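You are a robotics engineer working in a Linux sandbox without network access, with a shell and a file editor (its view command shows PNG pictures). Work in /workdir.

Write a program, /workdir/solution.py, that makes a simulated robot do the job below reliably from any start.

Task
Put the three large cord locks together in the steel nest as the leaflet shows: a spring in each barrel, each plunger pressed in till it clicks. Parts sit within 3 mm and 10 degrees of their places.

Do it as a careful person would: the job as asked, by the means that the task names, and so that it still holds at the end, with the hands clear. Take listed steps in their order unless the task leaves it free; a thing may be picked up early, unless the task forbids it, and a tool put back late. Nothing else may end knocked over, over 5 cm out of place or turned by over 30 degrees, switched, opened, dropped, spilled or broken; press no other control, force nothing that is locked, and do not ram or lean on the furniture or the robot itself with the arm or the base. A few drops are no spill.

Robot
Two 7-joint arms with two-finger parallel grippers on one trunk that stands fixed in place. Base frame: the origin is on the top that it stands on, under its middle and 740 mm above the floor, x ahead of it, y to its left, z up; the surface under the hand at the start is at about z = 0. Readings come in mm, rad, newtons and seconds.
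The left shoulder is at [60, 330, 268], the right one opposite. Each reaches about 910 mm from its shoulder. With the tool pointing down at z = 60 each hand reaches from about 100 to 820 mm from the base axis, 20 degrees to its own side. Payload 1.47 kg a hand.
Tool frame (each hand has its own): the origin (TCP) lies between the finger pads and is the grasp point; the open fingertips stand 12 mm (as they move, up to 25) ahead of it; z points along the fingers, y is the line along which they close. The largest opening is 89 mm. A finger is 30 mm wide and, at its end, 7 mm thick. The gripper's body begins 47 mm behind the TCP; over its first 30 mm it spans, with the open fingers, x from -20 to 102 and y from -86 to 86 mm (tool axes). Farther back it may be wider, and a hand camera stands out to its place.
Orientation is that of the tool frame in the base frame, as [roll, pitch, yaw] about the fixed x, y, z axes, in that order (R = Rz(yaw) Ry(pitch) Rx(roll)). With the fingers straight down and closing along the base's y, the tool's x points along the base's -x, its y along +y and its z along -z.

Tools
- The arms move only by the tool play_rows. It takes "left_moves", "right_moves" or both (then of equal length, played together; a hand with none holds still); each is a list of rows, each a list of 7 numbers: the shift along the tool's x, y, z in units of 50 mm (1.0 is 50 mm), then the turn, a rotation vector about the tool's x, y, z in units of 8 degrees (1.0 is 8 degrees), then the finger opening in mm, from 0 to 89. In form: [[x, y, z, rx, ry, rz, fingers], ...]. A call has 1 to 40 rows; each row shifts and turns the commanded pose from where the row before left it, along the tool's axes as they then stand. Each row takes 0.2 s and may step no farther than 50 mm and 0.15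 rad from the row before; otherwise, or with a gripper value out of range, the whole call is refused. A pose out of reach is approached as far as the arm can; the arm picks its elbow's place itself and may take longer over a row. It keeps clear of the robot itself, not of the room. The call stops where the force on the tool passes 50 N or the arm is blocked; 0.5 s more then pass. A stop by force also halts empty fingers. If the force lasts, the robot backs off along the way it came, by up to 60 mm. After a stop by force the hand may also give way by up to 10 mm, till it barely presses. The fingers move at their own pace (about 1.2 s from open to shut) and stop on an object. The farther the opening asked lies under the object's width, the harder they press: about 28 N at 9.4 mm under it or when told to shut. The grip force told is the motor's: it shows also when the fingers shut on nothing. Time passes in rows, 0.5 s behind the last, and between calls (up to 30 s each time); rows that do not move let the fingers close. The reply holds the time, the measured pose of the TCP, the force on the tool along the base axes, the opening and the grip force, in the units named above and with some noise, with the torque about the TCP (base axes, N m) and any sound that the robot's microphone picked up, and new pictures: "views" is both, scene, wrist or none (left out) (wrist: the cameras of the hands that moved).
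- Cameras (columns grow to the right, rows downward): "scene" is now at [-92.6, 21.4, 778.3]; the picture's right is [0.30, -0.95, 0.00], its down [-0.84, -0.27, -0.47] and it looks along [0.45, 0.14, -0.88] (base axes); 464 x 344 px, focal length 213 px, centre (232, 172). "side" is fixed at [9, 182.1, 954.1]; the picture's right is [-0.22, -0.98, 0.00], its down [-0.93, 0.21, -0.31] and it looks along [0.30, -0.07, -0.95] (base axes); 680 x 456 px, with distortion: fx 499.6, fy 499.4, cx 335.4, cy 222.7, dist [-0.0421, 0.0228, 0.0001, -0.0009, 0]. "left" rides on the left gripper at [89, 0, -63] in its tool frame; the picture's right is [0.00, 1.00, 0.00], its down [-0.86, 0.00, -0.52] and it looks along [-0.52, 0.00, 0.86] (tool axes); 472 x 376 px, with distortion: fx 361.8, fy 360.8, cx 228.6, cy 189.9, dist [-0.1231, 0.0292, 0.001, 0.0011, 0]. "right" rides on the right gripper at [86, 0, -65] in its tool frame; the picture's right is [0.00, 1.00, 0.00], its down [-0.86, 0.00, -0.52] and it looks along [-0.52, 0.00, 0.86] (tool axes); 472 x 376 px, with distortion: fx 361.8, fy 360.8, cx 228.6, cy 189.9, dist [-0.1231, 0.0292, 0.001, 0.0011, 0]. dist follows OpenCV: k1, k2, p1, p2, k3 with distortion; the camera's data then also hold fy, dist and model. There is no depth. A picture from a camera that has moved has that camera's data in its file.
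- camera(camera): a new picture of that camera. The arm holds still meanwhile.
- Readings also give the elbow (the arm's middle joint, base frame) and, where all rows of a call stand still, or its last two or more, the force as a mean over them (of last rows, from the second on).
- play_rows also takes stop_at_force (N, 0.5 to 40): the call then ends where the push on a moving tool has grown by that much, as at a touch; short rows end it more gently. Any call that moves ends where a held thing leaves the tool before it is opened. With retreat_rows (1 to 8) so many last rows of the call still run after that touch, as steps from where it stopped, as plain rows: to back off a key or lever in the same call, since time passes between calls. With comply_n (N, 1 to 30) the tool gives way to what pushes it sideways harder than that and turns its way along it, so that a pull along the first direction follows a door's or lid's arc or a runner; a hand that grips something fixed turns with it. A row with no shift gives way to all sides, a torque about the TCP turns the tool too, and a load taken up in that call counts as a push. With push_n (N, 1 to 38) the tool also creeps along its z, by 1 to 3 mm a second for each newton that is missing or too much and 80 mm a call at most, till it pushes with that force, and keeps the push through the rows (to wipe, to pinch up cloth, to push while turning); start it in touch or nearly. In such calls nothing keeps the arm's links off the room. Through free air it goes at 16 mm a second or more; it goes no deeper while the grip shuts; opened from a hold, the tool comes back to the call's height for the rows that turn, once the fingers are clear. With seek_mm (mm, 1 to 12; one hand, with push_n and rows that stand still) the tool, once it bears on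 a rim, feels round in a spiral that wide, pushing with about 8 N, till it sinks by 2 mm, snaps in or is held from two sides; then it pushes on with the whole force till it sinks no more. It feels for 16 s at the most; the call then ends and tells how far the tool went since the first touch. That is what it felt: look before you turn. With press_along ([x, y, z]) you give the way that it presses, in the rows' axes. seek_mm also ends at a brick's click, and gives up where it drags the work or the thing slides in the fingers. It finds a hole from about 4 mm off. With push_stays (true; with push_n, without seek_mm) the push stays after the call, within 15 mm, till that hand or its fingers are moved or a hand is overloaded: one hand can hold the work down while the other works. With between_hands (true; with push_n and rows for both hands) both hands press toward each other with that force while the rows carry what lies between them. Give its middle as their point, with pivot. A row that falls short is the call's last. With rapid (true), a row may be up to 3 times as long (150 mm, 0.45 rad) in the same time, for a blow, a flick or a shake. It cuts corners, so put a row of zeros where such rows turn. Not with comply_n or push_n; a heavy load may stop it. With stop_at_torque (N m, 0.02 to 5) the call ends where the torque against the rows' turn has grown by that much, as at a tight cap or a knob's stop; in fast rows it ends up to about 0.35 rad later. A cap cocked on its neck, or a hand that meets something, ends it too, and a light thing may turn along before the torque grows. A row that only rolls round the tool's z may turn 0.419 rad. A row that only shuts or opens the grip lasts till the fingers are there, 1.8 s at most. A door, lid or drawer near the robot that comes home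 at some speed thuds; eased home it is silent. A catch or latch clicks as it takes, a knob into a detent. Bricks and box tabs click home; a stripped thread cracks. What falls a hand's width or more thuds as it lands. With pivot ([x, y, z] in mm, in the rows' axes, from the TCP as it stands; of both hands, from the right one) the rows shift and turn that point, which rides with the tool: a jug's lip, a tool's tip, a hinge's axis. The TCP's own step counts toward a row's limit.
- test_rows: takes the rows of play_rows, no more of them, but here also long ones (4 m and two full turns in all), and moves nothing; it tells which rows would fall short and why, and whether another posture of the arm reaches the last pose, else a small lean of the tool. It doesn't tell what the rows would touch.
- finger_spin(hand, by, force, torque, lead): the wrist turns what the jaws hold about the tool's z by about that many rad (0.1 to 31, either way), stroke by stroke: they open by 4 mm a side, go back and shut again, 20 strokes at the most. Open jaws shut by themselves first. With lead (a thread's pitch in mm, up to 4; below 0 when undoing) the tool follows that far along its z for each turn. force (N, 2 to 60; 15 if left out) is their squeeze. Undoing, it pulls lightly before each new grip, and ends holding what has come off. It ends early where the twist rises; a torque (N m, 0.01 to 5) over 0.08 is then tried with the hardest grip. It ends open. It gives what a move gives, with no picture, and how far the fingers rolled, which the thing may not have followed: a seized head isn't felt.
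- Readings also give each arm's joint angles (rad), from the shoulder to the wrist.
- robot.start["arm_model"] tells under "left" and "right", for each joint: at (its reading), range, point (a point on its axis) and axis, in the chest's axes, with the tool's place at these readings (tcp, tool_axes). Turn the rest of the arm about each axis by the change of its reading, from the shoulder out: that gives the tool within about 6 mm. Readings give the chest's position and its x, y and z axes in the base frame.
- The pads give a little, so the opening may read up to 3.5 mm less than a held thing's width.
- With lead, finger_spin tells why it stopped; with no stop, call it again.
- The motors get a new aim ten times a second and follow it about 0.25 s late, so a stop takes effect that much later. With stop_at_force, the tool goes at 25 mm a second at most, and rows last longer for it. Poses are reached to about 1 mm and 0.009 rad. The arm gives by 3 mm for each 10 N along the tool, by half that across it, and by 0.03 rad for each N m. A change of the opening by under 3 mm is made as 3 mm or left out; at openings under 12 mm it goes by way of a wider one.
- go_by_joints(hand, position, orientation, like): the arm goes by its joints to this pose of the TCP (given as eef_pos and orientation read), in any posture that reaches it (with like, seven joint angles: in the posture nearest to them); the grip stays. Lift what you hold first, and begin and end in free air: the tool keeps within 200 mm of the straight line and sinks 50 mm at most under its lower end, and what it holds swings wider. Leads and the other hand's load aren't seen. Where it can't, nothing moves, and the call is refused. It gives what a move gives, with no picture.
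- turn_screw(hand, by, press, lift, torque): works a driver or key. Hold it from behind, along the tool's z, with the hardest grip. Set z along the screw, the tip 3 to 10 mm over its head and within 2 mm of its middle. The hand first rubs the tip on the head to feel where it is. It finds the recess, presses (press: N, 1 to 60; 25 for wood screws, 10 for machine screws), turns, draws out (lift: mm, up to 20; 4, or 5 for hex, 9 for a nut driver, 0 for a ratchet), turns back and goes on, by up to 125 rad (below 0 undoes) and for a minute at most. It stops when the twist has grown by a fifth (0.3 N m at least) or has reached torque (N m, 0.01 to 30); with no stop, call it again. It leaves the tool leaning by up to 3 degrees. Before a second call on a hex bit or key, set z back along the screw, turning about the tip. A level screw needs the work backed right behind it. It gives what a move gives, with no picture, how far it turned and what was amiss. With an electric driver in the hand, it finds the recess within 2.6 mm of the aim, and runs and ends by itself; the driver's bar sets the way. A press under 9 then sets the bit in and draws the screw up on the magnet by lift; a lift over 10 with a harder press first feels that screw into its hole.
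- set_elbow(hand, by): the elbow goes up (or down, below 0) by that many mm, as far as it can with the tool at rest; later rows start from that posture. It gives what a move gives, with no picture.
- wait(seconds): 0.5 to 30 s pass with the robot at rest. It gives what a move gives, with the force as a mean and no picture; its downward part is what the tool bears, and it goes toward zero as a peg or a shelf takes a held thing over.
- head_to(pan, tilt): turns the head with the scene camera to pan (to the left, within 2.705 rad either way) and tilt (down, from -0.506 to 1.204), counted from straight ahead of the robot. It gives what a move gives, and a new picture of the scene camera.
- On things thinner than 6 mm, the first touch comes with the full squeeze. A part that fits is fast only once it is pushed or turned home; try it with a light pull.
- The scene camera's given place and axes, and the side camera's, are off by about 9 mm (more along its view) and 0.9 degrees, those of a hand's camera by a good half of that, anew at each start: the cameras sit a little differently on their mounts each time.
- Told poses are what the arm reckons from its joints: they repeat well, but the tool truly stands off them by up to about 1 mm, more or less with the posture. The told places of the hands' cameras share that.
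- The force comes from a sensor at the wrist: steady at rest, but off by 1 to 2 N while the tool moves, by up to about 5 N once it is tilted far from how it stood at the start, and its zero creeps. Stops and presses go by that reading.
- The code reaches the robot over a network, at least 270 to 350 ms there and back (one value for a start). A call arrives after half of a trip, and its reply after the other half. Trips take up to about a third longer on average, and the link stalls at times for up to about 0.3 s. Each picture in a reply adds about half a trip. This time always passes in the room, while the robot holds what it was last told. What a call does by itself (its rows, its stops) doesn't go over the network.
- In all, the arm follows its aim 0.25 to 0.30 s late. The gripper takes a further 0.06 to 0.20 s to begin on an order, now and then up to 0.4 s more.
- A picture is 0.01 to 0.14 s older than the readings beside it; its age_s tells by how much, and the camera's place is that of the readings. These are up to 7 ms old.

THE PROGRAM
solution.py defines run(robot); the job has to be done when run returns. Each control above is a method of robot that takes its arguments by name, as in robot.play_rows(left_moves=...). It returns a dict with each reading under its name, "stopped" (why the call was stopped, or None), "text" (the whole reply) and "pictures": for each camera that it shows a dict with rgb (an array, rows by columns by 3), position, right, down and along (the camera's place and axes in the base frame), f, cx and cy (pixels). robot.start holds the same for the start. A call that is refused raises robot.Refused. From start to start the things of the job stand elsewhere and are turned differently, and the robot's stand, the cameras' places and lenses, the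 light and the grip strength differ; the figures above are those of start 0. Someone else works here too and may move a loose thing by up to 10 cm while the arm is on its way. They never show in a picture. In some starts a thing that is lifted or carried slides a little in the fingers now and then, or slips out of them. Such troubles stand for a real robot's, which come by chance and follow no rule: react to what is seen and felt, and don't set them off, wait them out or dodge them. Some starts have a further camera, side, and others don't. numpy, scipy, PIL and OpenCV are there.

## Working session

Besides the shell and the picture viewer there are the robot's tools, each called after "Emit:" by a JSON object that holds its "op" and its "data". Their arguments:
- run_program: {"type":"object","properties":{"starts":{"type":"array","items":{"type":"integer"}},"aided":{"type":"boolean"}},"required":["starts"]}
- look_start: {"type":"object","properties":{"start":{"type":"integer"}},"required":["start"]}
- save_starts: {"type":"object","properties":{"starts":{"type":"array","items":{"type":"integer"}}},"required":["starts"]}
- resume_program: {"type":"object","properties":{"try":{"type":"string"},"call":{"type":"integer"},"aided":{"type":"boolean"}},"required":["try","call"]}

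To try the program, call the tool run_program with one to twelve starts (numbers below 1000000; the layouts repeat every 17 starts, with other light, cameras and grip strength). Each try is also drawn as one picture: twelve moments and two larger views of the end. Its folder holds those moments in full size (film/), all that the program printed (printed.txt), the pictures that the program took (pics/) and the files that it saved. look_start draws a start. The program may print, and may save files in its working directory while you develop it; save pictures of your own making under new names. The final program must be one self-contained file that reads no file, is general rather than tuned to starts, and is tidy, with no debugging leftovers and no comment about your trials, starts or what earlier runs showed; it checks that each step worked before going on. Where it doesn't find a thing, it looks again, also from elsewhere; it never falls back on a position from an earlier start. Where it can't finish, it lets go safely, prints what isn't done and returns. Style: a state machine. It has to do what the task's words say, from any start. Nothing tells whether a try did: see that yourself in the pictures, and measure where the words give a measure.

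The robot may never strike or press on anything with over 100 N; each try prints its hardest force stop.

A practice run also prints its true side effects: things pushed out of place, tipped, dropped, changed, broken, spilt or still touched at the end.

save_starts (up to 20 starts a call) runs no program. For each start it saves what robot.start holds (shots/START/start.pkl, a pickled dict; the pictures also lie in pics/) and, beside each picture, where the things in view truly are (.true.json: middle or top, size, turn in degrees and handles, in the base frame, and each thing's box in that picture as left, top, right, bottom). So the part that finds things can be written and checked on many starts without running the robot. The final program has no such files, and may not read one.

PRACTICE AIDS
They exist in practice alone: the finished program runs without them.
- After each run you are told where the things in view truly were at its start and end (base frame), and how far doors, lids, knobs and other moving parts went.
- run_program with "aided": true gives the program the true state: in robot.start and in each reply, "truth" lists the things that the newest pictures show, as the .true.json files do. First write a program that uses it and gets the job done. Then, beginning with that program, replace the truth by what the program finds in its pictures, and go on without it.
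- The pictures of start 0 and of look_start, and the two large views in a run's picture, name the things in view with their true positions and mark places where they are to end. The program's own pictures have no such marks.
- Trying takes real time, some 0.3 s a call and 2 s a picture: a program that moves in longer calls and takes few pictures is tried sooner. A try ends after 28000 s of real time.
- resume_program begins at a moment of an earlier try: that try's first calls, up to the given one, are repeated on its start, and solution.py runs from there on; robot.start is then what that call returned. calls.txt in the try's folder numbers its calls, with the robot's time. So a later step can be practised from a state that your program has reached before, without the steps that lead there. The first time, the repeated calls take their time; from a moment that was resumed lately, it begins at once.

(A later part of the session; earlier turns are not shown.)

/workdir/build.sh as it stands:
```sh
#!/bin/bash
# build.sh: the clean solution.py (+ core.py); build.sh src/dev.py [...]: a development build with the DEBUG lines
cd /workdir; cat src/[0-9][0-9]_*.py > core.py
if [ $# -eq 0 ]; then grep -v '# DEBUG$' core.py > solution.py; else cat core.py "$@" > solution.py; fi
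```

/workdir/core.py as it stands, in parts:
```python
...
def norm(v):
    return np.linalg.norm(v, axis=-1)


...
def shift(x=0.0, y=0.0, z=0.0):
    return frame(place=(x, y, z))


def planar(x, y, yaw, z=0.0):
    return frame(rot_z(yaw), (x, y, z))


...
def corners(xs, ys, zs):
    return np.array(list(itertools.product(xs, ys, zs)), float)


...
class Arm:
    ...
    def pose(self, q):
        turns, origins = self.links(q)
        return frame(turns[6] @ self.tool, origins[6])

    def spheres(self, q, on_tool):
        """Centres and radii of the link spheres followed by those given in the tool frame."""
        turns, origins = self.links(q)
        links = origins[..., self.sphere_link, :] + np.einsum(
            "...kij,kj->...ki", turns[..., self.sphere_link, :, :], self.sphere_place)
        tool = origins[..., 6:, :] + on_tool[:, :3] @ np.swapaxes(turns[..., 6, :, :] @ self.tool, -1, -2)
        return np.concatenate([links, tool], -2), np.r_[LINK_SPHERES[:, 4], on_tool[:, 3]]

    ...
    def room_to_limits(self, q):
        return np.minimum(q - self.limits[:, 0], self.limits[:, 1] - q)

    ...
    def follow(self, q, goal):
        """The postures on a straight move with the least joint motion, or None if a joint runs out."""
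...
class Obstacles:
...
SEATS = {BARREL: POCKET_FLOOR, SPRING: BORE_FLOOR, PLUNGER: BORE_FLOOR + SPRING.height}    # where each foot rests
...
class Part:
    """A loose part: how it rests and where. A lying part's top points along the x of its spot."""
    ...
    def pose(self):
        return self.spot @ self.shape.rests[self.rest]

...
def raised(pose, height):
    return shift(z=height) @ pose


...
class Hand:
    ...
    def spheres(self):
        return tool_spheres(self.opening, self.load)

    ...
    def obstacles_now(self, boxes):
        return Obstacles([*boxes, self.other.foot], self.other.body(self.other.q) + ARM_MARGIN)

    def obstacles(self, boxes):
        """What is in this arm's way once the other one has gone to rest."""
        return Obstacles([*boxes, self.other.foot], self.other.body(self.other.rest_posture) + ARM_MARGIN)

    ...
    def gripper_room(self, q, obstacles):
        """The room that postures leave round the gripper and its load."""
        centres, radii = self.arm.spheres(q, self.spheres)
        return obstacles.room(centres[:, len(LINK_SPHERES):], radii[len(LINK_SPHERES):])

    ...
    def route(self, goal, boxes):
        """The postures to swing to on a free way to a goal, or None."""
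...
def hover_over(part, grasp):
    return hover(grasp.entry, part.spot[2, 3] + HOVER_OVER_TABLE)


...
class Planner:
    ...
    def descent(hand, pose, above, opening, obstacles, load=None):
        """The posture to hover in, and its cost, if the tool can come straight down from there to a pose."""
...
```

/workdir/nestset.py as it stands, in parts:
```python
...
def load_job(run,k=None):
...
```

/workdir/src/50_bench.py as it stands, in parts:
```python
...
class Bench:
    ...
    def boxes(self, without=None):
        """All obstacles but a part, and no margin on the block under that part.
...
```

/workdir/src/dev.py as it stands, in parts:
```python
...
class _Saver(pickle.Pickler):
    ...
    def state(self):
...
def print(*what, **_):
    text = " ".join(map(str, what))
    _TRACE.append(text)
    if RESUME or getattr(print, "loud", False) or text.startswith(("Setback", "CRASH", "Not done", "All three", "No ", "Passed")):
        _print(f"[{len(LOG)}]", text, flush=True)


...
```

```bash
cd /workdir && ./build.sh src/dev.py && cat t57.py nestset.py && cat src/20_arm.py
```

```text
from nestset import *
run='runs/038_start107'
job=load_job(run,2); b=job.bench
for h in job.hands: h.foot=S.Box(S.shift(*h.arm.shoulder[:2]), (0, 0), (0, 0), (0, 215), 70)
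h=job.hands[1]; print(h.q,h.rest_posture,h.arm.limits.T)
obs=h.obstacles(b.boxes()); ft=h.obstacles([*b.boxes(),S.TRAVEL_FLOOR])
path=np.linspace(h.q,h.rest_posture,21)
c,r=h.arm.spheres(path,h.spheres); L=len(S.LINK_SPHERES)
print(h.link_room(path,obs)); print(ft.room(c[:,L:],r[L:]))
h.swing_in_parts=lambda q:print('swing',q)
import time; t=time.time(); job.park(h); print(time.time()-t, h.arm.pose(h.rest_posture)[:3,3])
"""Loads (job, view, truth) samples of pictures with a spring lying on the nest."""
import sys,pickle,glob,io,numpy as np,importlib.util,os
spec=importlib.util.spec_from_file_location('sol',os.environ.get('SRC','core.py')); S=importlib.util.module_from_spec(spec); sys.modules['sol']=S; spec.loader.exec_module(S)
np.set_printoptions(precision=2,suppress=True,linewidth=200)
def load_job(run,k=None):
    snaps=pickle.load(open(run+'/snaps.pkl','rb'))
    k=k or min(k for k,(n,d) in snaps.items() if n in('choose','clear_pocket'))
    class U(pickle.Unpickler):
        def find_class(s,m,n): return getattr(S,n) if not m.startswith(('numpy','builtins','scipy','copyreg','_')) else super().find_class(m,n)
        def persistent_load(s,key): return None if key[0]=='@' else getattr(S,key)
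    job=U(io.BytesIO(snaps[k][1])).load()
    for r in job.bench.racks: r.light=True
    return job
def view_of(job,log,i):
    n,a,r=log[i-1]
    h=job.hands[a['camera']=='right']
    for n2,a2,r2 in log[:i]:
        if not isinstance(r2,str): h.readings.update(r2)
    return S.View(r['pictures'][a['camera']],h)
def samples(runs=('029_start1','030_start1','030_start14','030_start31','030_start48','031_start1','031_start18','031_start31','032_start1')):
    for run in runs:
        start,log=pickle.load(open(f'runs/{run}/log.pkl','rb'))
        job=load_job('runs/'+('016_start1' if run.startswith('029') else run))
        i=max(k+1 for k,(n,a,r) in enumerate(log) if n=='camera')
        v=view_of(job,log,i)
        yield run,job,v,[t for t in (log[i-1][2].get('truth') or []) if 'spring' in t['name'] and t['tilt']>45]
def all_samples():
    yield from samples()
    for run,calls in (('033_start1',(75,90,91,137,143,144,170,173)),('033_start14',(70,74,77,87,92,96,99))):
        start,log=pickle.load(open(f'runs/{run}/log.pkl','rb'))
        snaps=pickle.load(open(f'runs/{run}/snaps.pkl','rb'))
        for c in calls:
            if log[c-1][0]!='camera': continue
            job=load_job('runs/'+run,max(k for k in snaps if k<=c))
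            v=view_of(job,log,c)
            tr=[t for t in log[c-1][2]['truth'] if 'spring' in t['name'] and t['tilt']>45]
            if tr: yield f'{run} {c}',job,v,tr
# ---------------------------------------------------------------- the arms

# Spheres round the right arm's links: link, centre from the link's origin with all joints at zero, radius.
LINK_SPHERES = np.array([
    (0, 0, 15, 0, 56), (1, 0, 80, 0, 56), (1, 0, 80, 70, 52), (1, 0, 50, 130, 52), (1, 0, 0, 170, 50),
    (2, 0, 0, 230, 48), (2, 25, 0, 265, 48), (2, 52, -15, 293, 52), (3, 0, -80, 0, 56), (3, -35, -80, 45, 52),
    (3, -70, -75, 90, 52), (3, -77, -30, 110, 48), (3, -77, 0, 150, 45), (4, 0, 0, -150, 44), (4, 0, -20, -105, 42),
    (4, 0, -58, -60, 38), (4, 0, -62, 0, 44), (5, 0, 0, 0, 48), (5, -40, 0, 0, 44), (5, -76, 0, 0, 52),
    (5, -76, 0, 60, 44)], float)
# Spheres round the gripper's body, its camera and the block on its back, in the tool frame.
PALM_SPHERES = np.array([
    (0, 0, -150, 42), (0, 14, -112, 41), (0, -14, -112, 41), (0, 28, -78, 30), (0, -28, -78, 30), (0, 0, -78, 30),
    (89, 0, -69, 23), (72, 0, -96, 14), (52, 0, -120, 16),
    (-47, 10, -88, 10), (-47, -10, -88, 10), (-47, 10, -110, 10), (-47, -10, -110, 10)], float)
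JOINT_GIVE = np.array([1.8, 1.9, 0.5, 0.7, 2.0, 3.6, 3.6]) * 1e-6    # rad for each N mm
FULL_OPENING = 89.0


def tip_reach(opening):
    """How far the fingertips stand ahead of the TCP; they swing on 55 mm links."""
    return math.sqrt(55 ** 2 - (opening / 2 - 9) ** 2) - 30.0


@lru_cache(maxsize=None)
def finger_spheres(opening):
    tip, half = tip_reach(opening), opening / 2
    one = [(x, half + 3.5, tip - 3.5 - z, 3.5) for x in (-12.5, -6.25, 0, 6.25, 12.5) for z in (0, 8, 17, 26, 35)]
    one += [(0, half + 6.5, tip - z, 7.8) for z in (14.5, 26, 38)]
    one += [(0, half + 12, tip - 52, 18), (0, half + 27, tip - 68, 19), (0, half / 2 + 36, -68, 21)]
    return np.vstack([one, np.array(one) * [1, -1, 1, 1]])


def finger_solids(opening):
    """The pad, plate and rib of each finger as convex solids in the tool frame."""
    tip, solids = tip_reach(opening), []
    for width, radius, inner, outer, back in ((29.2, 2.7, 0, 2.05, 1.2), (31.9, 3.85, 2.05, 6.9, 0),
                                              (15.6, 7.8, 6.9, 13.9, 6.8)):
        x, z, _ = oblong(width, 100, 0, radius).T
        z = np.maximum(z + tip - back - 50, tip - 42)
        for side in (1, -1):
            solids.append(np.vstack([np.c_[x, np.full(28, side * (opening / 2 + y)), z] for y in (inner, outer)]))
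    return solids


class Arm:
    """Kinematics of one arm: seven joints that turn about z and y in turn."""

    def __init__(self, start, side):
        model = start["arm_model"][side]
        chest, origin = np.array(start["chest axes"]).T, np.array(start["chest position"])
        points = np.vstack([model["point"], model["tcp"]]) @ chest.T + origin
        axes = unit(np.array(model["axis"]) @ chest.T)
        tool = chest @ np.array(model["tool_axes"]).T
        for i in reversed(range(7)):
            back = from_rotvec(-axes[i] * model["at"][i])
            points[i + 1:] = (points[i + 1:] - points[i]) @ back.T + points[i]
            axes[i + 1:] = axes[i + 1:] @ back.T
            tool = back @ tool
        self.sign = np.sign(axes.sum(1))
        self.limits = np.array(model["range"])
        self.shoulder, self.tool = points[0], np.round(tool)
        self.upper, self.fore, self.hand = ((points[j] - points[i]) * [1, 0, 1] for i, j in ((0, 3), (3, 4), (4, 7)))
        self.sphere_link = LINK_SPHERES[:, 0].astype(int)
        self.sphere_place = LINK_SPHERES[:, 1:4] * [1, self.sign[0], 1]

    def links(self, q):
        """Turn and origin of each link; the last origin is the TCP."""
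        turns, turn = [], np.eye(3)
        for i in range(7):
            turn = turn @ (rot_y if i % 2 else rot_z)(q[..., i] * self.sign[i])
            turns.append(turn)
        shoulder = np.broadcast_to(self.shoulder, q.shape[:-1] + (3,))
        elbow = shoulder + turns[2] @ self.upper
        wrist = elbow + turns[3] @ self.fore
        origins = [shoulder, shoulder, shoulder, elbow, wrist, wrist, wrist + turns[5] @ self.hand]
        return np.stack(turns, -3), np.stack(origins, -2)

    def pose(self, q):
        turns, origins = self.links(q)
        return frame(turns[6] @ self.tool, origins[6])

    def spheres(self, q, on_tool):
        """Centres and radii of the link spheres followed by those given in the tool frame."""
        turns, origins = self.links(q)
        links = origins[..., self.sphere_link, :] + np.einsum(
            "...kij,kj->...ki", turns[..., self.sphere_link, :, :], self.sphere_place)
        tool = origins[..., 6:, :] + on_tool[:, :3] @ np.swapaxes(turns[..., 6, :, :] @ self.tool, -1, -2)
        return np.concatenate([links, tool], -2), np.r_[LINK_SPHERES[:, 4], on_tool[:, 3]]

    def levers(self, q, point):
        """How a point that rides with the tool moves with each joint, and each joint's axis."""
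        turns, origins = self.links(q)
        axes = np.array([turns[i, :, 1 if i % 2 else 2] * self.sign[i] for i in range(7)])
        return np.cross(axes, point - origins), axes

    def give(self, q, point):
        """The matrix that turns a force on a point of the tool into how far that point gives way."""
        levers, _ = self.levers(q, point)
        return levers.T * JOINT_GIVE @ levers

    def room_to_limits(self, q):
        return np.minimum(q - self.limits[:, 0], self.limits[:, 1] - q)

    def postures(self, pose):
        """The joint angles that reach a pose, one set for each angle of the last joint, and their elbow swivels."""
        q7 = np.tile(np.arange(-2.8, 2.801, 0.02), 2)
        branch = np.repeat([1, -1], len(q7) // 2)
        link6 = pose[:3, :3] @ self.tool.T @ rot_z(-q7)
        reach = pose[:3, 3] - link6 @ self.hand - self.shoulder
        upper, fore = norm(self.upper), norm(self.fore)
        with np.errstate(invalid="ignore", divide="ignore"):
            q4 = np.arccos((norm(reach) ** 2 - upper ** 2 - fore ** 2) / (2 * upper * fore))
            q4 += math.atan2(*self.upper[::2]) - math.atan2(*self.fore[::2])
            along3 = unit(self.upper + rot_y(q4) @ self.fore)
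            side3 = np.broadcast_to([0.0, 1.0, 0.0], along3.shape)
            out3 = np.cross(along3, side3)
            along = unit(reach)
            side = unit(np.cross(UP, along))
            out = np.cross(along, side)
            axis5, axis6 = rot_y(q4)[:, :, 2], link6[:, :, 1]
            a, b = (out * axis6).sum(1), (side * axis6).sum(1)
            c = -(axis5 * along3).sum(1) * (along * axis6).sum(1) / (axis5 * out3).sum(1)
            swivel = wrap(np.arctan2(b, a) + branch * np.arccos(c / np.hypot(a, b)))
        out = np.cos(swivel)[:, None] * out + np.sin(swivel)[:, None] * side
        link3 = np.stack([along, out, np.cross(out, along)], -1) @ np.stack([along3, out3, side3], -2)
        wrist = np.swapaxes(link3 @ rot_y(q4), -1, -2) @ link6
        q = np.stack([np.arctan2(link3[:, 1, 2], link3[:, 0, 2]), np.arccos(np.clip(link3[:, 2, 2], -1, 1)),
                      np.arctan2(link3[:, 2, 1], -link3[:, 2, 0]), q4, np.arctan2(-wrist[:, 0, 1], wrist[:, 1, 1]),
                      np.arctan2(-wrist[:, 2, 0], wrist[:, 2, 2]), q7], 1)
        leaning_back = np.c_[wrap(q[:, 0] + np.pi), -q[:, 1], wrap(q[:, 2] + np.pi), q[:, 3:]]
        q, swivel = np.vstack([q, leaning_back]) * self.sign, np.tile(swivel, 2)
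        good = (self.room_to_limits(q) > 0.08).all(1) & (np.abs(swivel) < 1.2) & (q[:, 5] > 0.15)
        return q[good], swivel[good]

    def awkwardness(self, q, swivel):
        near_limit = np.maximum(0.5 - self.room_to_limits(q), 0) * [1, 1, 1, 0.5, 1, 1, 1]
        stretched = np.maximum(0.95 - q[:, 3], 0)
        wrist_in_line = np.maximum(0.45 - q[:, 5], 0)
        return (1.5 * swivel ** 2 + 0.12 * q[:, 2] ** 2 + 0.15 * q[:, 4] ** 2 + 8 * (near_limit ** 2).sum(1)
                + 8 * stretched ** 2 + 8 * wrist_in_line ** 2)

    def follow(self, q, goal):
        """The postures on a straight move with the least joint motion, or None if a joint runs out."""
        start = self.pose(q)
        distance, angle = gap_between(start, goal)
        steps, path = max(1, math.ceil(max(distance / 8, angle / 0.1))), [q]
        for step in range(1, steps + 1):
            aim = between(start, goal, step / steps)
            for _ in range(2):
                pose = self.pose(q)
                levers, axes = self.levers(q, pose[:3, 3])
                jacobian = np.vstack([levers.T / 300, axes.T])
                miss = np.r_[(aim - pose)[:3, 3] / 300, to_rotvec(aim[:3, :3] @ pose[:3, :3].T)]
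                q = q + jacobian.T @ np.linalg.solve(jacobian @ jacobian.T + 1e-4 * np.eye(6), miss)
            path.append(q)
        path = np.array(path)
        if norm(miss) > 0.01 or self.room_to_limits(path).min() < 0.04 or np.abs(np.diff(path, axis=0)).max() > 0.3:
            return None
        return path
```

Emit:
{"op": "run_program", "data": {"starts": [208]}}

```text
start 208: the program ran to its end; ended at 482 s after 257 calls; force stops 0; side effects: none; picture: runs/040_start208/film.png
truly, at the start (base frame, mm): large lock barrel middle [356.0, -184.0, 18.0], turned -87.0 degrees; large lock barrel middle [181.0, 124.0, 18.0], turned -179.0 degrees; large lock barrel middle [163.0, -186.0, 18.0], turned -164.0 degrees; large lock spring middle [308.0, -251.0, 7.0], turned -126.0 degrees; large lock plunger middle [208.0, -10.0, 6.0], turned -180.0 degrees; large lock plunger middle [201.0, -160.0, 6.0], turned 171.0 degrees; large lock plunger middle [191.0, -271.0, 6.0], turned -113.0 degrees; leaflet middle [494.0, -207.0, 133.0], turned -94.0 degrees; barrel rack middle [268.0, 15.0, 9.0], turned -90.0 degrees; plunger rack middle [268.0, -365.0, 9.0], turned -90.0 degrees
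truly, at the end (base frame, mm): large lock barrel middle [258.0, -175.0, 24.0], turned -90.0 degrees; large lock barrel middle [258.0, -217.0, 24.0], turned -90.0 degrees; large lock barrel middle [258.0, -133.0, 24.0], turned -90.0 degrees; large lock plunger middle [258.0, -133.0, 40.0], turned -89.0 degrees; large lock plunger middle [258.0, -175.0, 40.0], turned -91.0 degrees; large lock plunger middle [258.0, -217.0, 40.0], turned -91.0 degrees
[257] All three cord locks are together.
```

```bash
cd /workdir && sed -n 1,5p runs/039_start208/calls.txt | cut -c1-400; grep -n "go_by_joints\|camera" runs/039_start208/calls.txt | cut -c1-260 | sed -n 40,130p
```

```text
1 1.6 s play_rows
2 2.8 s play_rows
3 6.1 s go_by_joints
4 8.7 s go_by_joints
5 11.0 s go_by_joints
89:89 171.8 s camera
94:94 184.0 s go_by_joints
95:95 184.4 s camera
101:101 196.7 s go_by_joints
103:103 198.9 s camera
104:104 201.7 s go_by_joints
106:106 204.0 s camera
111:111 216.3 s go_by_joints
112:112 216.6 s camera
118:118 228.8 s go_by_joints
120:120 230.9 s camera
121:121 236.6 s go_by_joints
123:123 239.0 s camera
128:128 251.1 s go_by_joints
129:129 251.5 s camera
135:135 263.5 s go_by_joints
137:137 265.8 s camera
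138:138 269.1 s go_by_joints
139:139 271.4 s go_by_joints
140:140 273.6 s go_by_joints
142:142 275.6 s camera
149:149 290.4 s go_by_joints
150:150 292.9 s go_by_joints
151:151 293.3 s camera
157:157 305.6 s go_by_joints
159:159 307.5 s camera
168:168 324.6 s go_by_joints
170:170 326.6 s camera
177:177 340.6 s go_by_joints
178:178 342.3 s go_by_joints
179:179 342.7 s camera
186:186 357.4 s go_by_joints
187:187 359.6 s go_by_joints
194:194 370.9 s camera
206:206 394.7 s go_by_joints
207:207 397.0 s go_by_joints
208:208 399.0 s go_by_joints
209:209 400.6 s go_by_joints
213:213 407.5 s go_by_joints
214:214 407.8 s camera
223:223 425.3 s go_by_joints
224:224 427.1 s go_by_joints
225:225 428.6 s go_by_joints
226:226 430.6 s go_by_joints
227:227 432.5 s go_by_joints
228:228 435.1 s go_by_joints
229:229 436.9 s go_by_joints
230:230 437.2 s camera
236:236 450.0 s go_by_joints
238:238 452.1 s camera
247:247 469.2 s go_by_joints
248:248 471.0 s go_by_joints
249:249 472.9 s go_by_joints
251:251 474.7 s camera
258:258 488.2 s go_by_joints
259:259 490.7 s go_by_joints
260:260 492.0 s go_by_joints
261:261 492.3 s camera
267:267 504.3 s go_by_joints
268:268 506.1 s go_by_joints
269:269 509.7 s go_by_joints
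270:270 513.3 s go_by_joints
272:272 515.4 s camera
279:279 530.5 s go_by_joints
280:280 533.5 s go_by_joints
281:281 536.3 s go_by_joints
282:282 536.7 s camera
288:288 549.1 s go_by_joints
290:290 551.0 s camera
299:299 566.4 s go_by_joints
```

```bash
cd /workdir && sed -n 136,215p runs/039_start208/calls.txt | tr '\n' ';'; echo; ls runs/039_start208/pics | tr '\n' ' ' | cut -c1-3000; ls runs/039_start208/film; cat pics.py
```

```text
136 265.4 s play_rows;137 265.8 s camera;138 269.1 s go_by_joints;139 271.4 s go_by_joints;140 273.6 s go_by_joints;141 275.2 s play_rows;142 275.6 s camera;143 277.3 s play_rows;144 281.6 s play_rows;145 283.3 s play_rows;146 284.5 s play_rows;147 286.2 s play_rows;148 287.9 s play_rows;149 290.4 s go_by_joints;150 292.9 s go_by_joints;151 293.3 s camera;152 294.9 s play_rows;153 299.7 s play_rows;154 301.5 s play_rows;155 302.8 s play_rows;156 304.0 s play_rows;157 305.6 s go_by_joints;158 307.1 s play_rows;159 307.5 s camera;160 308.8 s play_rows;161 312.5 s play_rows;162 313.6 s play_rows;163 314.8 s play_rows;164 315.9 s play_rows;165 317.0 s play_rows;166 318.7 s play_rows;167 319.8 s play_rows;168 324.6 s go_by_joints;169 326.3 s play_rows;170 326.6 s camera;171 328.4 s play_rows;172 332.7 s play_rows;173 334.4 s play_rows;174 335.6 s play_rows;175 337.3 s play_rows;176 339.0 s play_rows;177 340.6 s go_by_joints;178 342.3 s go_by_joints;179 342.7 s camera;180 344.6 s play_rows;181 348.2 s play_rows;182 349.6 s play_rows;183 350.9 s play_rows;184 352.2 s play_rows;185 354.1 s play_rows;186 357.4 s go_by_joints;187 359.6 s go_by_joints;188 361.9 s play_rows;189 364.1 s play_rows;190 365.9 s play_rows;191 367.7 s play_rows;192 369.2 s play_rows;193 370.6 s play_rows;194 370.9 s camera;195 373.1 s play_rows;196 374.9 s play_rows;197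 376.7 s play_rows;198 378.5 s play_rows;199 380.3 s play_rows;200 382.1 s play_rows;201 384.0 s play_rows;202 385.9 s play_rows;203 388.0 s play_rows;204 390.0 s play_rows;205 392.0 s play_rows;206 394.7 s go_by_joints;207 397.0 s go_by_joints;208 399.0 s go_by_joints;209 400.6 s go_by_joints;210 402.1 s play_rows;211 403.5 s wait;212 405.1 s play_rows;213 407.5 s go_by_joints;214 407.8 s camera;215 409.5 s play_rows;
000_left.json 000_left.png 000_right.json 000_right.png 000_scene.json 000_scene.png 000_side.json 000_side.png 007_right.json 007_right.png 010_right.json 010_right.png 013_right.json 013_right.png 016_right.json 016_right.png 020_right.json 020_right.png 024_left.json 024_left.png 028_left.json 028_left.png 032_left.json 032_left.png 041_left.json 041_left.png 052_left.json 052_left.png 056_left.json 056_left.png 063_left.json 063_left.png 071_left.json 071_left.png 075_left.json 075_left.png 082_left.json 082_left.png 094_left.json 094_left.png 097_left.json 097_left.png 109_left.json 109_left.png 113_left.json 113_left.png 120_left.json 120_left.png 129_left.json 129_left.png 133_left.json 133_left.png 140_left.json 140_left.png 149_left.json 149_left.png 153_left.json 153_left.png 160_left.json 160_left.png 169_left.json 169_left.png 174_right.json 174_right.png 184_right.json 184_right.png 193_right.json 193_right.png 205_right.json 205_right.png 215_right.json 215_right.png 242_right.json 242_right.png 266_right.json 266_right.png 285_right.json 285_right.png 293_right.json 293_right.png 307_left.json 307_left.png 318_left.json 318_left.png 330_right.json 330_right.png 341_right.json 341_right.png 350_right.json 350_right.png 
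00_0s.png
01_26s.png
02_56s.png
03_87s.png
04_114s.png
05_142s.png
06_179s.png
07_225s.png
08_282s.png
09_371s.png
10_461s.png
11_567s.png
"""pics.py RUN first last [scale cols [x0 y0 x1 y1]]: plain pictures of a log"""
import sys,pickle,glob,numpy as np,cv2
run=sorted(glob.glob(f'runs/{sys.argv[1]}*'))[0]
start,log=pickle.load(open(run+'/log.pkl','rb'))
lo,hi=int(sys.argv[2]),int(sys.argv[3]); K=float(sys.argv[4]) if len(sys.argv)>4 else 1; C=int(sys.argv[5]) if len(sys.argv)>5 else 4
box=list(map(int,sys.argv[6:10])) or [0,0,472,376]
ims=[]
for i,(n,a,r) in enumerate(log,1):
    if lo<=i<=hi and n=='camera':
        im=np.ascontiguousarray(list(r['pictures'].values())[0]['rgb'][box[1]:box[3],box[0]:box[2],::-1]).astype(np.uint8)
        im=cv2.resize(im,None,fx=K,fy=K,interpolation=cv2.INTER_CUBIC); cv2.putText(im,str(i),(3,15),0,0.5,(0,0,255),1); ims.append(im)
while len(ims)%C: ims.append(ims[0]*0)
cv2.imwrite('v/m.png',np.vstack([np.hstack(ims[i:i+C]) for i in range(0,len(ims),C)]))
```

```bash
cd /workdir && cat > solution.py <<'E'
import pickle
def run(robot):
    pickle.dump(dict(robot.start), open("state.pkl", "wb"))
    for k, v in robot.start.items():
        if "joint" in k or "eef" in k or "orient" in k or "width" in k: print(k, v)
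E
python3 - <<'E'
import cv2,numpy as np
ims=[cv2.imread(f'/workdir/runs/039_start208/pics/{n}_right.png') for n in (205,215,242,266)]
f=cv2.imread('/workdir/runs/039_start208/film/09_371s.png'); print(f.shape)
top=np.hstack(ims[:2]); bot=np.hstack(ims[2:])
m=np.vstack([top,bot]); f=cv2.resize(f,(int(f.shape[1]*752/f.shape[0]),752))
cv2.imwrite('/workdir/v/m.png',np.hstack([m,f]))
E
```

```text
(400, 640, 3)
```

Emit:
{"op": "resume_program", "data": {"try": "039_start208", "call": 194}}

```text
start 208: the program ran to its end; ended at 368 s after 0 calls; force stops 0; side effects: none; picture: runs/041_start208/film.png
truly, at the start (base frame, mm): large lock barrel middle [356.0, -184.0, 18.0], turned -87.0 degrees; large lock barrel middle [181.0, 124.0, 18.0], turned -179.0 degrees; large lock barrel middle [163.0, -186.0, 18.0], turned -164.0 degrees; large lock spring middle [308.0, -251.0, 7.0], turned -126.0 degrees; large lock plunger middle [208.0, -10.0, 6.0], turned -180.0 degrees; large lock plunger middle [201.0, -160.0, 6.0], turned 171.0 degrees; large lock plunger middle [191.0, -271.0, 6.0], turned -113.0 degrees; leaflet middle [494.0, -207.0, 133.0], turned -94.0 degrees; barrel rack middle [268.0, 15.0, 9.0], turned -90.0 degrees; plunger rack middle [268.0, -365.0, 9.0], turned -90.0 degrees
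truly, at the end (base frame, mm): large lock barrel middle [258.0, -175.0, 24.0], turned -90.0 degrees; large lock spring middle [257.0, -217.0, 17.0], turned 153.0 degrees; large lock barrel middle [258.0, -217.0, 24.0], turned -90.0 degrees; large lock spring middle [258.0, -133.0, 17.0], turned 118.0 degrees; large lock barrel middle [258.0, -133.0, 24.0], turned -90.0 degrees; large lock spring middle [258.0, -175.0, 17.0], turned -29.0 degrees; large lock plunger middle [258.0, -133.0, 40.0], turned -89.0 degrees; large lock plunger middle [168.0, -174.0, 6.0], turned -90.0 degrees; large lock plunger middle [191.0, -271.0, 6.0], turned -113.0 degrees; plunger rack middle [268.0, -365.0, 9.0], turned -90.0 degrees; barrel rack middle [268.0, 15.0, 9.0], turned -90.0 degrees; leaflet middle [494.0, -207.0, 133.0], turned -94.0 degrees
left_eef_pos [389.6, 329.8, 349.7]
left_orientation [-3.142, -0.002, -1.644]
left_gripper_width 59.5
left_joint angles [0.079, -0.501, -0.058, 2.161, -0.026, 1.482, -1.614]
right_eef_pos [144.2, -175.2, 76.6]
right_orientation [-3.136, -1.099, -0.001]
right_gripper_width 26.8
right_joint angles [1.52, -0.208, 0.738, 3.046, -0.749, 1.169, 2.838]
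```

View /workdir/v/m.png

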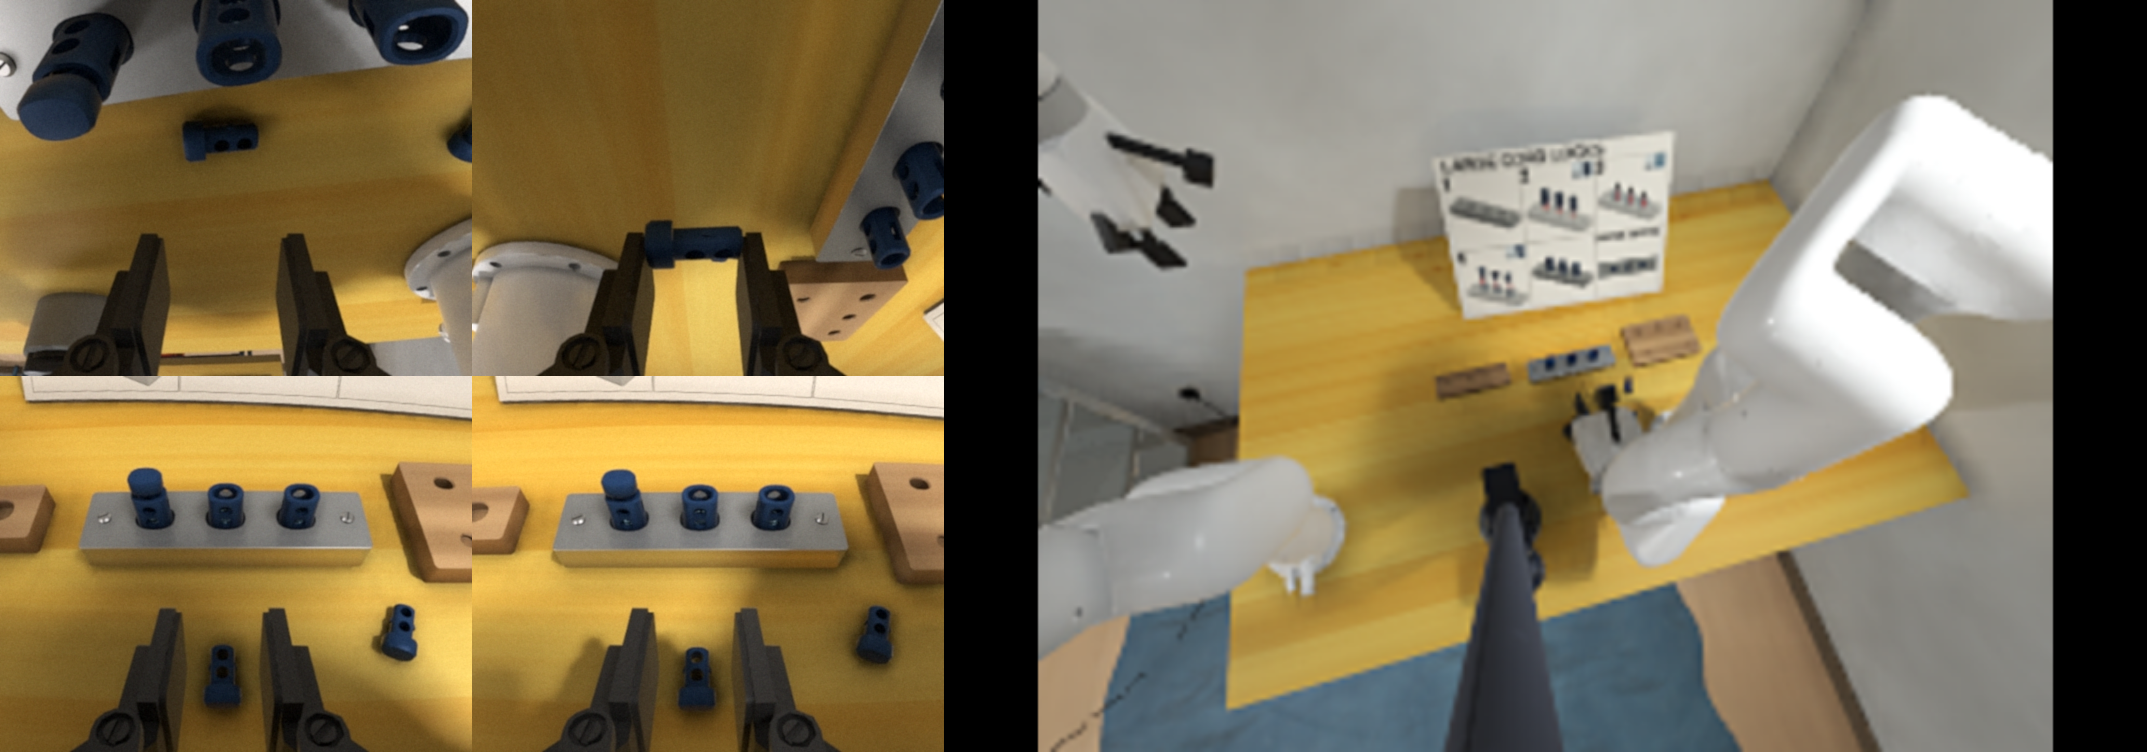

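```bash
cd /workdir && ./build.sh && md5sum solution.py && cat > t58.py <<'E'
from nestset import *
import time
st=pickle.load(open('runs/041_start208/state.pkl','rb'))
job=load_job('runs/040_start208'); b=job.bench
h=job.hands[1]; h.readings.update(st)
for k in job.hands: k.aim=k.pose
job.hands[0].rest_posture=job.hands[0].q
for p in range(3):
    for s in (S.BARREL,S.SPRING)+((S.PLUNGER,) if p==0 else ()): b.stacks[p][s]=S.shift((p-1)*S.POCKET_PITCH,0,S.SEATS[s])
b.loose=[S.Part(S.PLUNGER,'flat',S.planar(168,-174,np.pi)), ]
print([str(p) for p in load_job('runs/040_start208').bench.loose])
print(h.q, h.arm.limits.T, h.arm.room_to_limits(h.q))
def parts(q,obs):
    c,r=h.arm.spheres(q,np.vstack([S.PALM_SPHERES,(0,0,-10,45)])); L=len(S.LINK_SPHERES)
    room=obs.room(c[...,2:L,:],r[2:L]+S.LINK_MARGIN)
    ts=S.norm(c[...,L:,None,:]-c[...,None,:15,:])-r[L:,None]-r[:15]
    tf=S.Obstacles([h.foot]).room(c[...,13:,:],r[13:])
    return room,tf,ts.min((-1,-2))-8
obs=h.obstacles_now(b.boxes()); ft=h.obstacles_now([*b.boxes(),S.TRAVEL_FLOOR])
print('link',parts(h.q,obs),'grip',h.gripper_room(h.q[None],ft))
q=h.q.copy()
for lift in range(0,200,15):
    p=h.arm.follow(h.q,S.raised(h.pose,lift))
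    if p is None: print(lift,None); continue
    q=p[-1]; h0=h.readings['right_joint angles']; h.readings['right_joint angles']=q
    t=time.time(); r=h.route(h.rest_posture,b.boxes())
    print(lift,q,np.round(parts(q,obs),1),h.gripper_room(q[None],ft), None if r is None else len(r), round(time.time()-t,2))
    h.readings['right_joint angles']=h0
print(h.rest_posture)
for bx in S.TRUNK: print(bx.corners.min(0),bx.corners.max(0))
E
python3 t58.py; grep -n "TRUNK" -A4 src/50_bench.py | head -60
```

```text
6f00ecf4d39b786bd44bc5cde07784e5  solution.py
['barrel (upright) at (179, 122)', 'plunger (flat) at (191, -272)', 'spring (upright) at (179, -333)', 'plunger (flat) at (200, -161)', 'spring (upright) at (165, -101)', 'plunger (edge) at (216, -19)', 'barrel (upright) at (162, -186)', 'barrel (upright) at (355, -184)', 'spring (upright) at (307, -252)']
[ 1.52 -0.21  0.74  3.05 -0.75  1.17  2.84] [[-3.05 -2.02 -3.05 -0.05 -3.05 -1.66 -3.05]
 [ 3.05  2.06  3.05  3.16  3.05  3.11  3.05]] [1.53 1.82 2.32 0.11 2.31 1.94 0.22]
link (np.float64(38.58699619692962), np.float64(27.375419720243713), np.float64(90.76122226700426)) grip [14.32]
0 [ 1.52 -0.21  0.74  3.05 -0.75  1.17  2.84] [39.1 27.3 90.6] [14.23] 2 0.25
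15 [ 1.58 -0.33  0.72  3.07 -0.66  1.19  2.72] [49.5 27.3 83.4] [29.23] 2 0.23
30 [ 1.64 -0.44  0.69  3.08 -0.59  1.23  2.63] [58.8 27.3 74.4] [44.23] 3 0.25
45 [ 1.7  -0.54  0.67  3.09 -0.54  1.28  2.54] [66.9 27.3 66.3] [59.23] 3 0.26
60 [ 1.74 -0.62  0.64  3.09 -0.51  1.33  2.47] [67.4 27.3 59. ] [74.23] 3 0.33
75 [ 1.78 -0.7   0.61  3.08 -0.5   1.39  2.41] [67.4 27.3 52.6] [75.59] 3 0.29
90 [ 1.8  -0.77  0.59  3.07 -0.49  1.44  2.35] [67.4 27.3 47.3] [75.59] 3 0.28
105 [ 1.82 -0.83  0.57  3.06 -0.49  1.49  2.3 ] [67.4 27.3 43.3] [75.59] 3 0.24
120 [ 1.83 -0.88  0.55  3.04 -0.5   1.54  2.25] [67.4 28.4 40.6] [75.59] 3 0.22
135 [ 1.84 -0.92  0.53  3.02 -0.51  1.59  2.2 ] [67.4 31.3 39.3] [75.59] 2 0.02
150 [ 1.84 -0.96  0.51  2.99 -0.53  1.63  2.16] [67.4 35.7 39.6] [75.59] 2 0.02
165 [ 1.84 -0.99  0.5   2.97 -0.54  1.66  2.12] [67.4 41.6 40. ] [75.59] 2 0.02
180 [ 1.84 -1.01  0.48  2.94 -0.56  1.7   2.08] [67.4 48.8 41.8] [75.59] 2 0.02
195 [ 1.83 -1.03  0.47  2.91 -0.58  1.73  2.04] [67.4 57.1 45.2] [75.59] 2 0.02
[-0.29 -0.36 -0.04  1.66 -0.02  1.84  1.66]
[-52. -52.   0.] [52. 52. 90.]
[-115.  -28.   85.] [ 80.  28. 112.]
[-130.  -28.  112.] [ 22.  28. 900.]
43:        boxes = [TABLE, *TRUNK, Box(self.nest, (right, right + 500), wide, high, 20),
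44-                 Box(self.nest, wide, (back, back + 500), high, 20)]
45-        if self.leaflet is None:
46-            return boxes + [Box(self.nest, centred(800), (90, back), (0, LEAFLET_HEIGHT), 10)]
47-        blocks = [box.with_margin(-0.5) if without and without.spot[2, 3] > 0 and box.spans(without.middle) else box
```

```bash
cd /workdir && cat >> t58.py <<'E'
print('-----')
b.loose=[S.Part(S.PLUNGER,'flat',S.planar(168,-174,np.pi)), [p for p in load_job('runs/040_start208').bench.loose if p.shape is S.PLUNGER][0]]
job.active=h; job.pocket=1
for yaw in (0,np.pi):
  b.loose[0]=S.Part(S.PLUNGER,'flat',S.planar(168,-174,yaw))
  h.readings['right_joint angles']=h0
  for k in range(6):
    job.planner.doubt=0.6*k
    plan=job.planner.plan(b.loose,1,job.change_of_hands)
    if not plan: print('none'); continue
    g=plan.grasp; hd=plan.hand
    q,_=job.planner.descent(hd,g.entry,S.hover_over(plan.part,g),g.opening,hd.obstacles(b.boxes(without=plan.part)))
    r=hd.route(q,b.boxes())
    print(k,hd.side,plan.part,round(plan.cost,1),bool(plan.target.resting),q,np.round(parts(q,obs),1),hd.gripper_room(q[None],ft),None if r is None else len(r))
    p=h.arm.follow(h.q,S.raised(h.arm.pose(h.q),15))
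    if p is not None: h.readings['right_joint angles']=p[-1]
E
python3 t58.py | sed -n '/-----/,$p'
```

```text
-----
0 left plunger (flat) at (168, -174) 3.1 False [ 1.05  0.59  0.04  1.73  0.62  1.25 -2.38] [ 71.6 330.8 127.2] [17.89] 1
1 left plunger (flat) at (168, -174) 3.4 False [ 1.05  0.59  0.04  1.73  0.62  1.25 -2.38] [ 71.6 330.8 127.2] [17.89] 1
2 left plunger (flat) at (168, -174) 4.1 False [ 1.05  0.59  0.04  1.73  0.62  1.25 -2.38] [ 71.6 330.8 127.2] [17.89] 1
3 left plunger (flat) at (168, -174) 3.7 False [ 1.05  0.59  0.04  1.73  0.62  1.25 -2.38] [ 71.6 330.8 127.2] [17.89] 1
4 left plunger (flat) at (168, -174) 4.0 False [ 1.05  0.59  0.04  1.73  0.62  1.25 -2.38] [ 71.6 330.8 127.2] [17.89] 1
5 left plunger (flat) at (168, -174) 3.2 False [ 1.05  0.59  0.04  1.73  0.62  1.25 -2.38] [ 71.6 330.8 127.2] [17.89] 1
0 right plunger (flat) at (168, -174) 2.3 False [-2.04  0.44 -1.86  3.07 -0.48  1.01  2.62] [ 57.1  28.9 101.5] [14.39] None
1 right plunger (flat) at (168, -174) 2.8 False [-2.04  0.44 -1.86  3.07 -0.48  1.01  2.62] [ 57.1  28.9 101.5] [14.39] None
2 right plunger (flat) at (168, -174) 2.7 False [-2.04  0.44 -1.86  3.07 -0.48  1.01  2.62] [ 57.1  28.9 101.5] [14.39] None
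3 right plunger (flat) at (168, -174) 2.5 False [-2.04  0.44 -1.86  3.07 -0.48  1.01  2.62] [ 57.1  28.9 101.5] [14.39] None
4 right plunger (flat) at (168, -174) 2.7 False [-2.04  0.44 -1.86  3.07 -0.48  1.01  2.62] [ 57.1  28.9 101.5] [14.39] None
5 right plunger (flat) at (168, -174) 4.3 False [-2.04  0.44 -1.86  3.07 -0.48  1.01  2.62] [ 57.1  28.9 101.5] [14.39] None
```

```bash
cd /workdir && cat ed.py | head -30; grep -n "\.route(\|\.travel(" src/[0-9]*.py; cat t45.py
```

```text
def sub(path, old, new, count=1):
    path = path if '/' in path or path.endswith('.py') else next(p for p in __import__('glob').glob('src/'+path+'*'))
    s=open(path).read()
    assert old in s, (path, old)
    open(path,'w').write(s.replace(old,new,count))
def cut(path, begin, end, new):
    path = path if '/' in path or path.endswith('.py') else next(p for p in __import__('glob').glob('src/'+path+'*'))
    s=open(path).read()
    i=s.index(begin); j=s.index(end,i) if end else len(s)
    open(path,'w').write(s[:i]+new+s[j:])
src/60_hand.py:284:        stops = self.route(goal, boxes)
src/80_job.py:64:        if hand.room_to_balked(hand.rest_posture) < 0 or hand.route(hand.rest_posture, self.bench.boxes()) is None:
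src/80_job.py:67:            hand.travel(hand.rest_posture, self.bench.boxes())
src/80_job.py:75:        hand.travel(q, self.bench.boxes())
src/80_job.py:124:        return next((q for _, q in best if hand.route(q, boxes) is not None), hand.q)
"""Monte Carlo: a part moved by up to 10 cm; is there a plan?"""
from t4 import *
import types
def trial(i,rng):
    s,H,b=world(i); P=Planner(b,H)
    for r in b.racks: r.light=True
    job=types.SimpleNamespace(bench=b)
    for h in H: h.rest_posture=Job.choose_rest_posture(job,h)
    all_parts=list(b.loose)
    for n in range(N):
        p0=all_parts[rng.integers(len(all_parts))]
        rank=LEAFLET_ORDER.index(p0.shape)
        b.loose=[p for p in all_parts if LEAFLET_ORDER.index(p.shape)>rank]
        b.stacks=[{sh:shift((k-1)*42,0,SEATS[sh]) for sh in LEAFLET_ORDER[:rank+(k<2)]} for k in range(3)]
        obs=Obstacles([x for x in b.boxes() if x is not TABLE]+[Box(shift(*h.arm.shoulder[:2]),(0,0),(0,0),(0,200),68) for h in H])
        for _ in range(100):
            a,d=rng.uniform(0,6.283),rng.uniform(40,100)
            p=replace(p0,spot=shift(d*np.cos(a),d*np.sin(a))@p0.spot@planar(0,0,rng.uniform(-3,3)))
            if obs.room(np.vstack(p.solids),0)>8: break
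        b.loose.append(p)
        t=time.time(); pl=P.plan([p],2,no_bias)
        if not pl or pl.cost>7:
            sw=None if pl else P.sweep(p)
            print(i,p,'NONE' if not pl else f'cost {pl.cost:.1f} staged {bool(pl.target.resting)}','sweep' if sw else '','%.0fs'%(time.time()-t),flush=True)
    print('done',i,flush=True)
N=40
if __name__=='__main__':
    for i in map(int,sys.argv[1:]): trial(i,np.random.default_rng(i))
```

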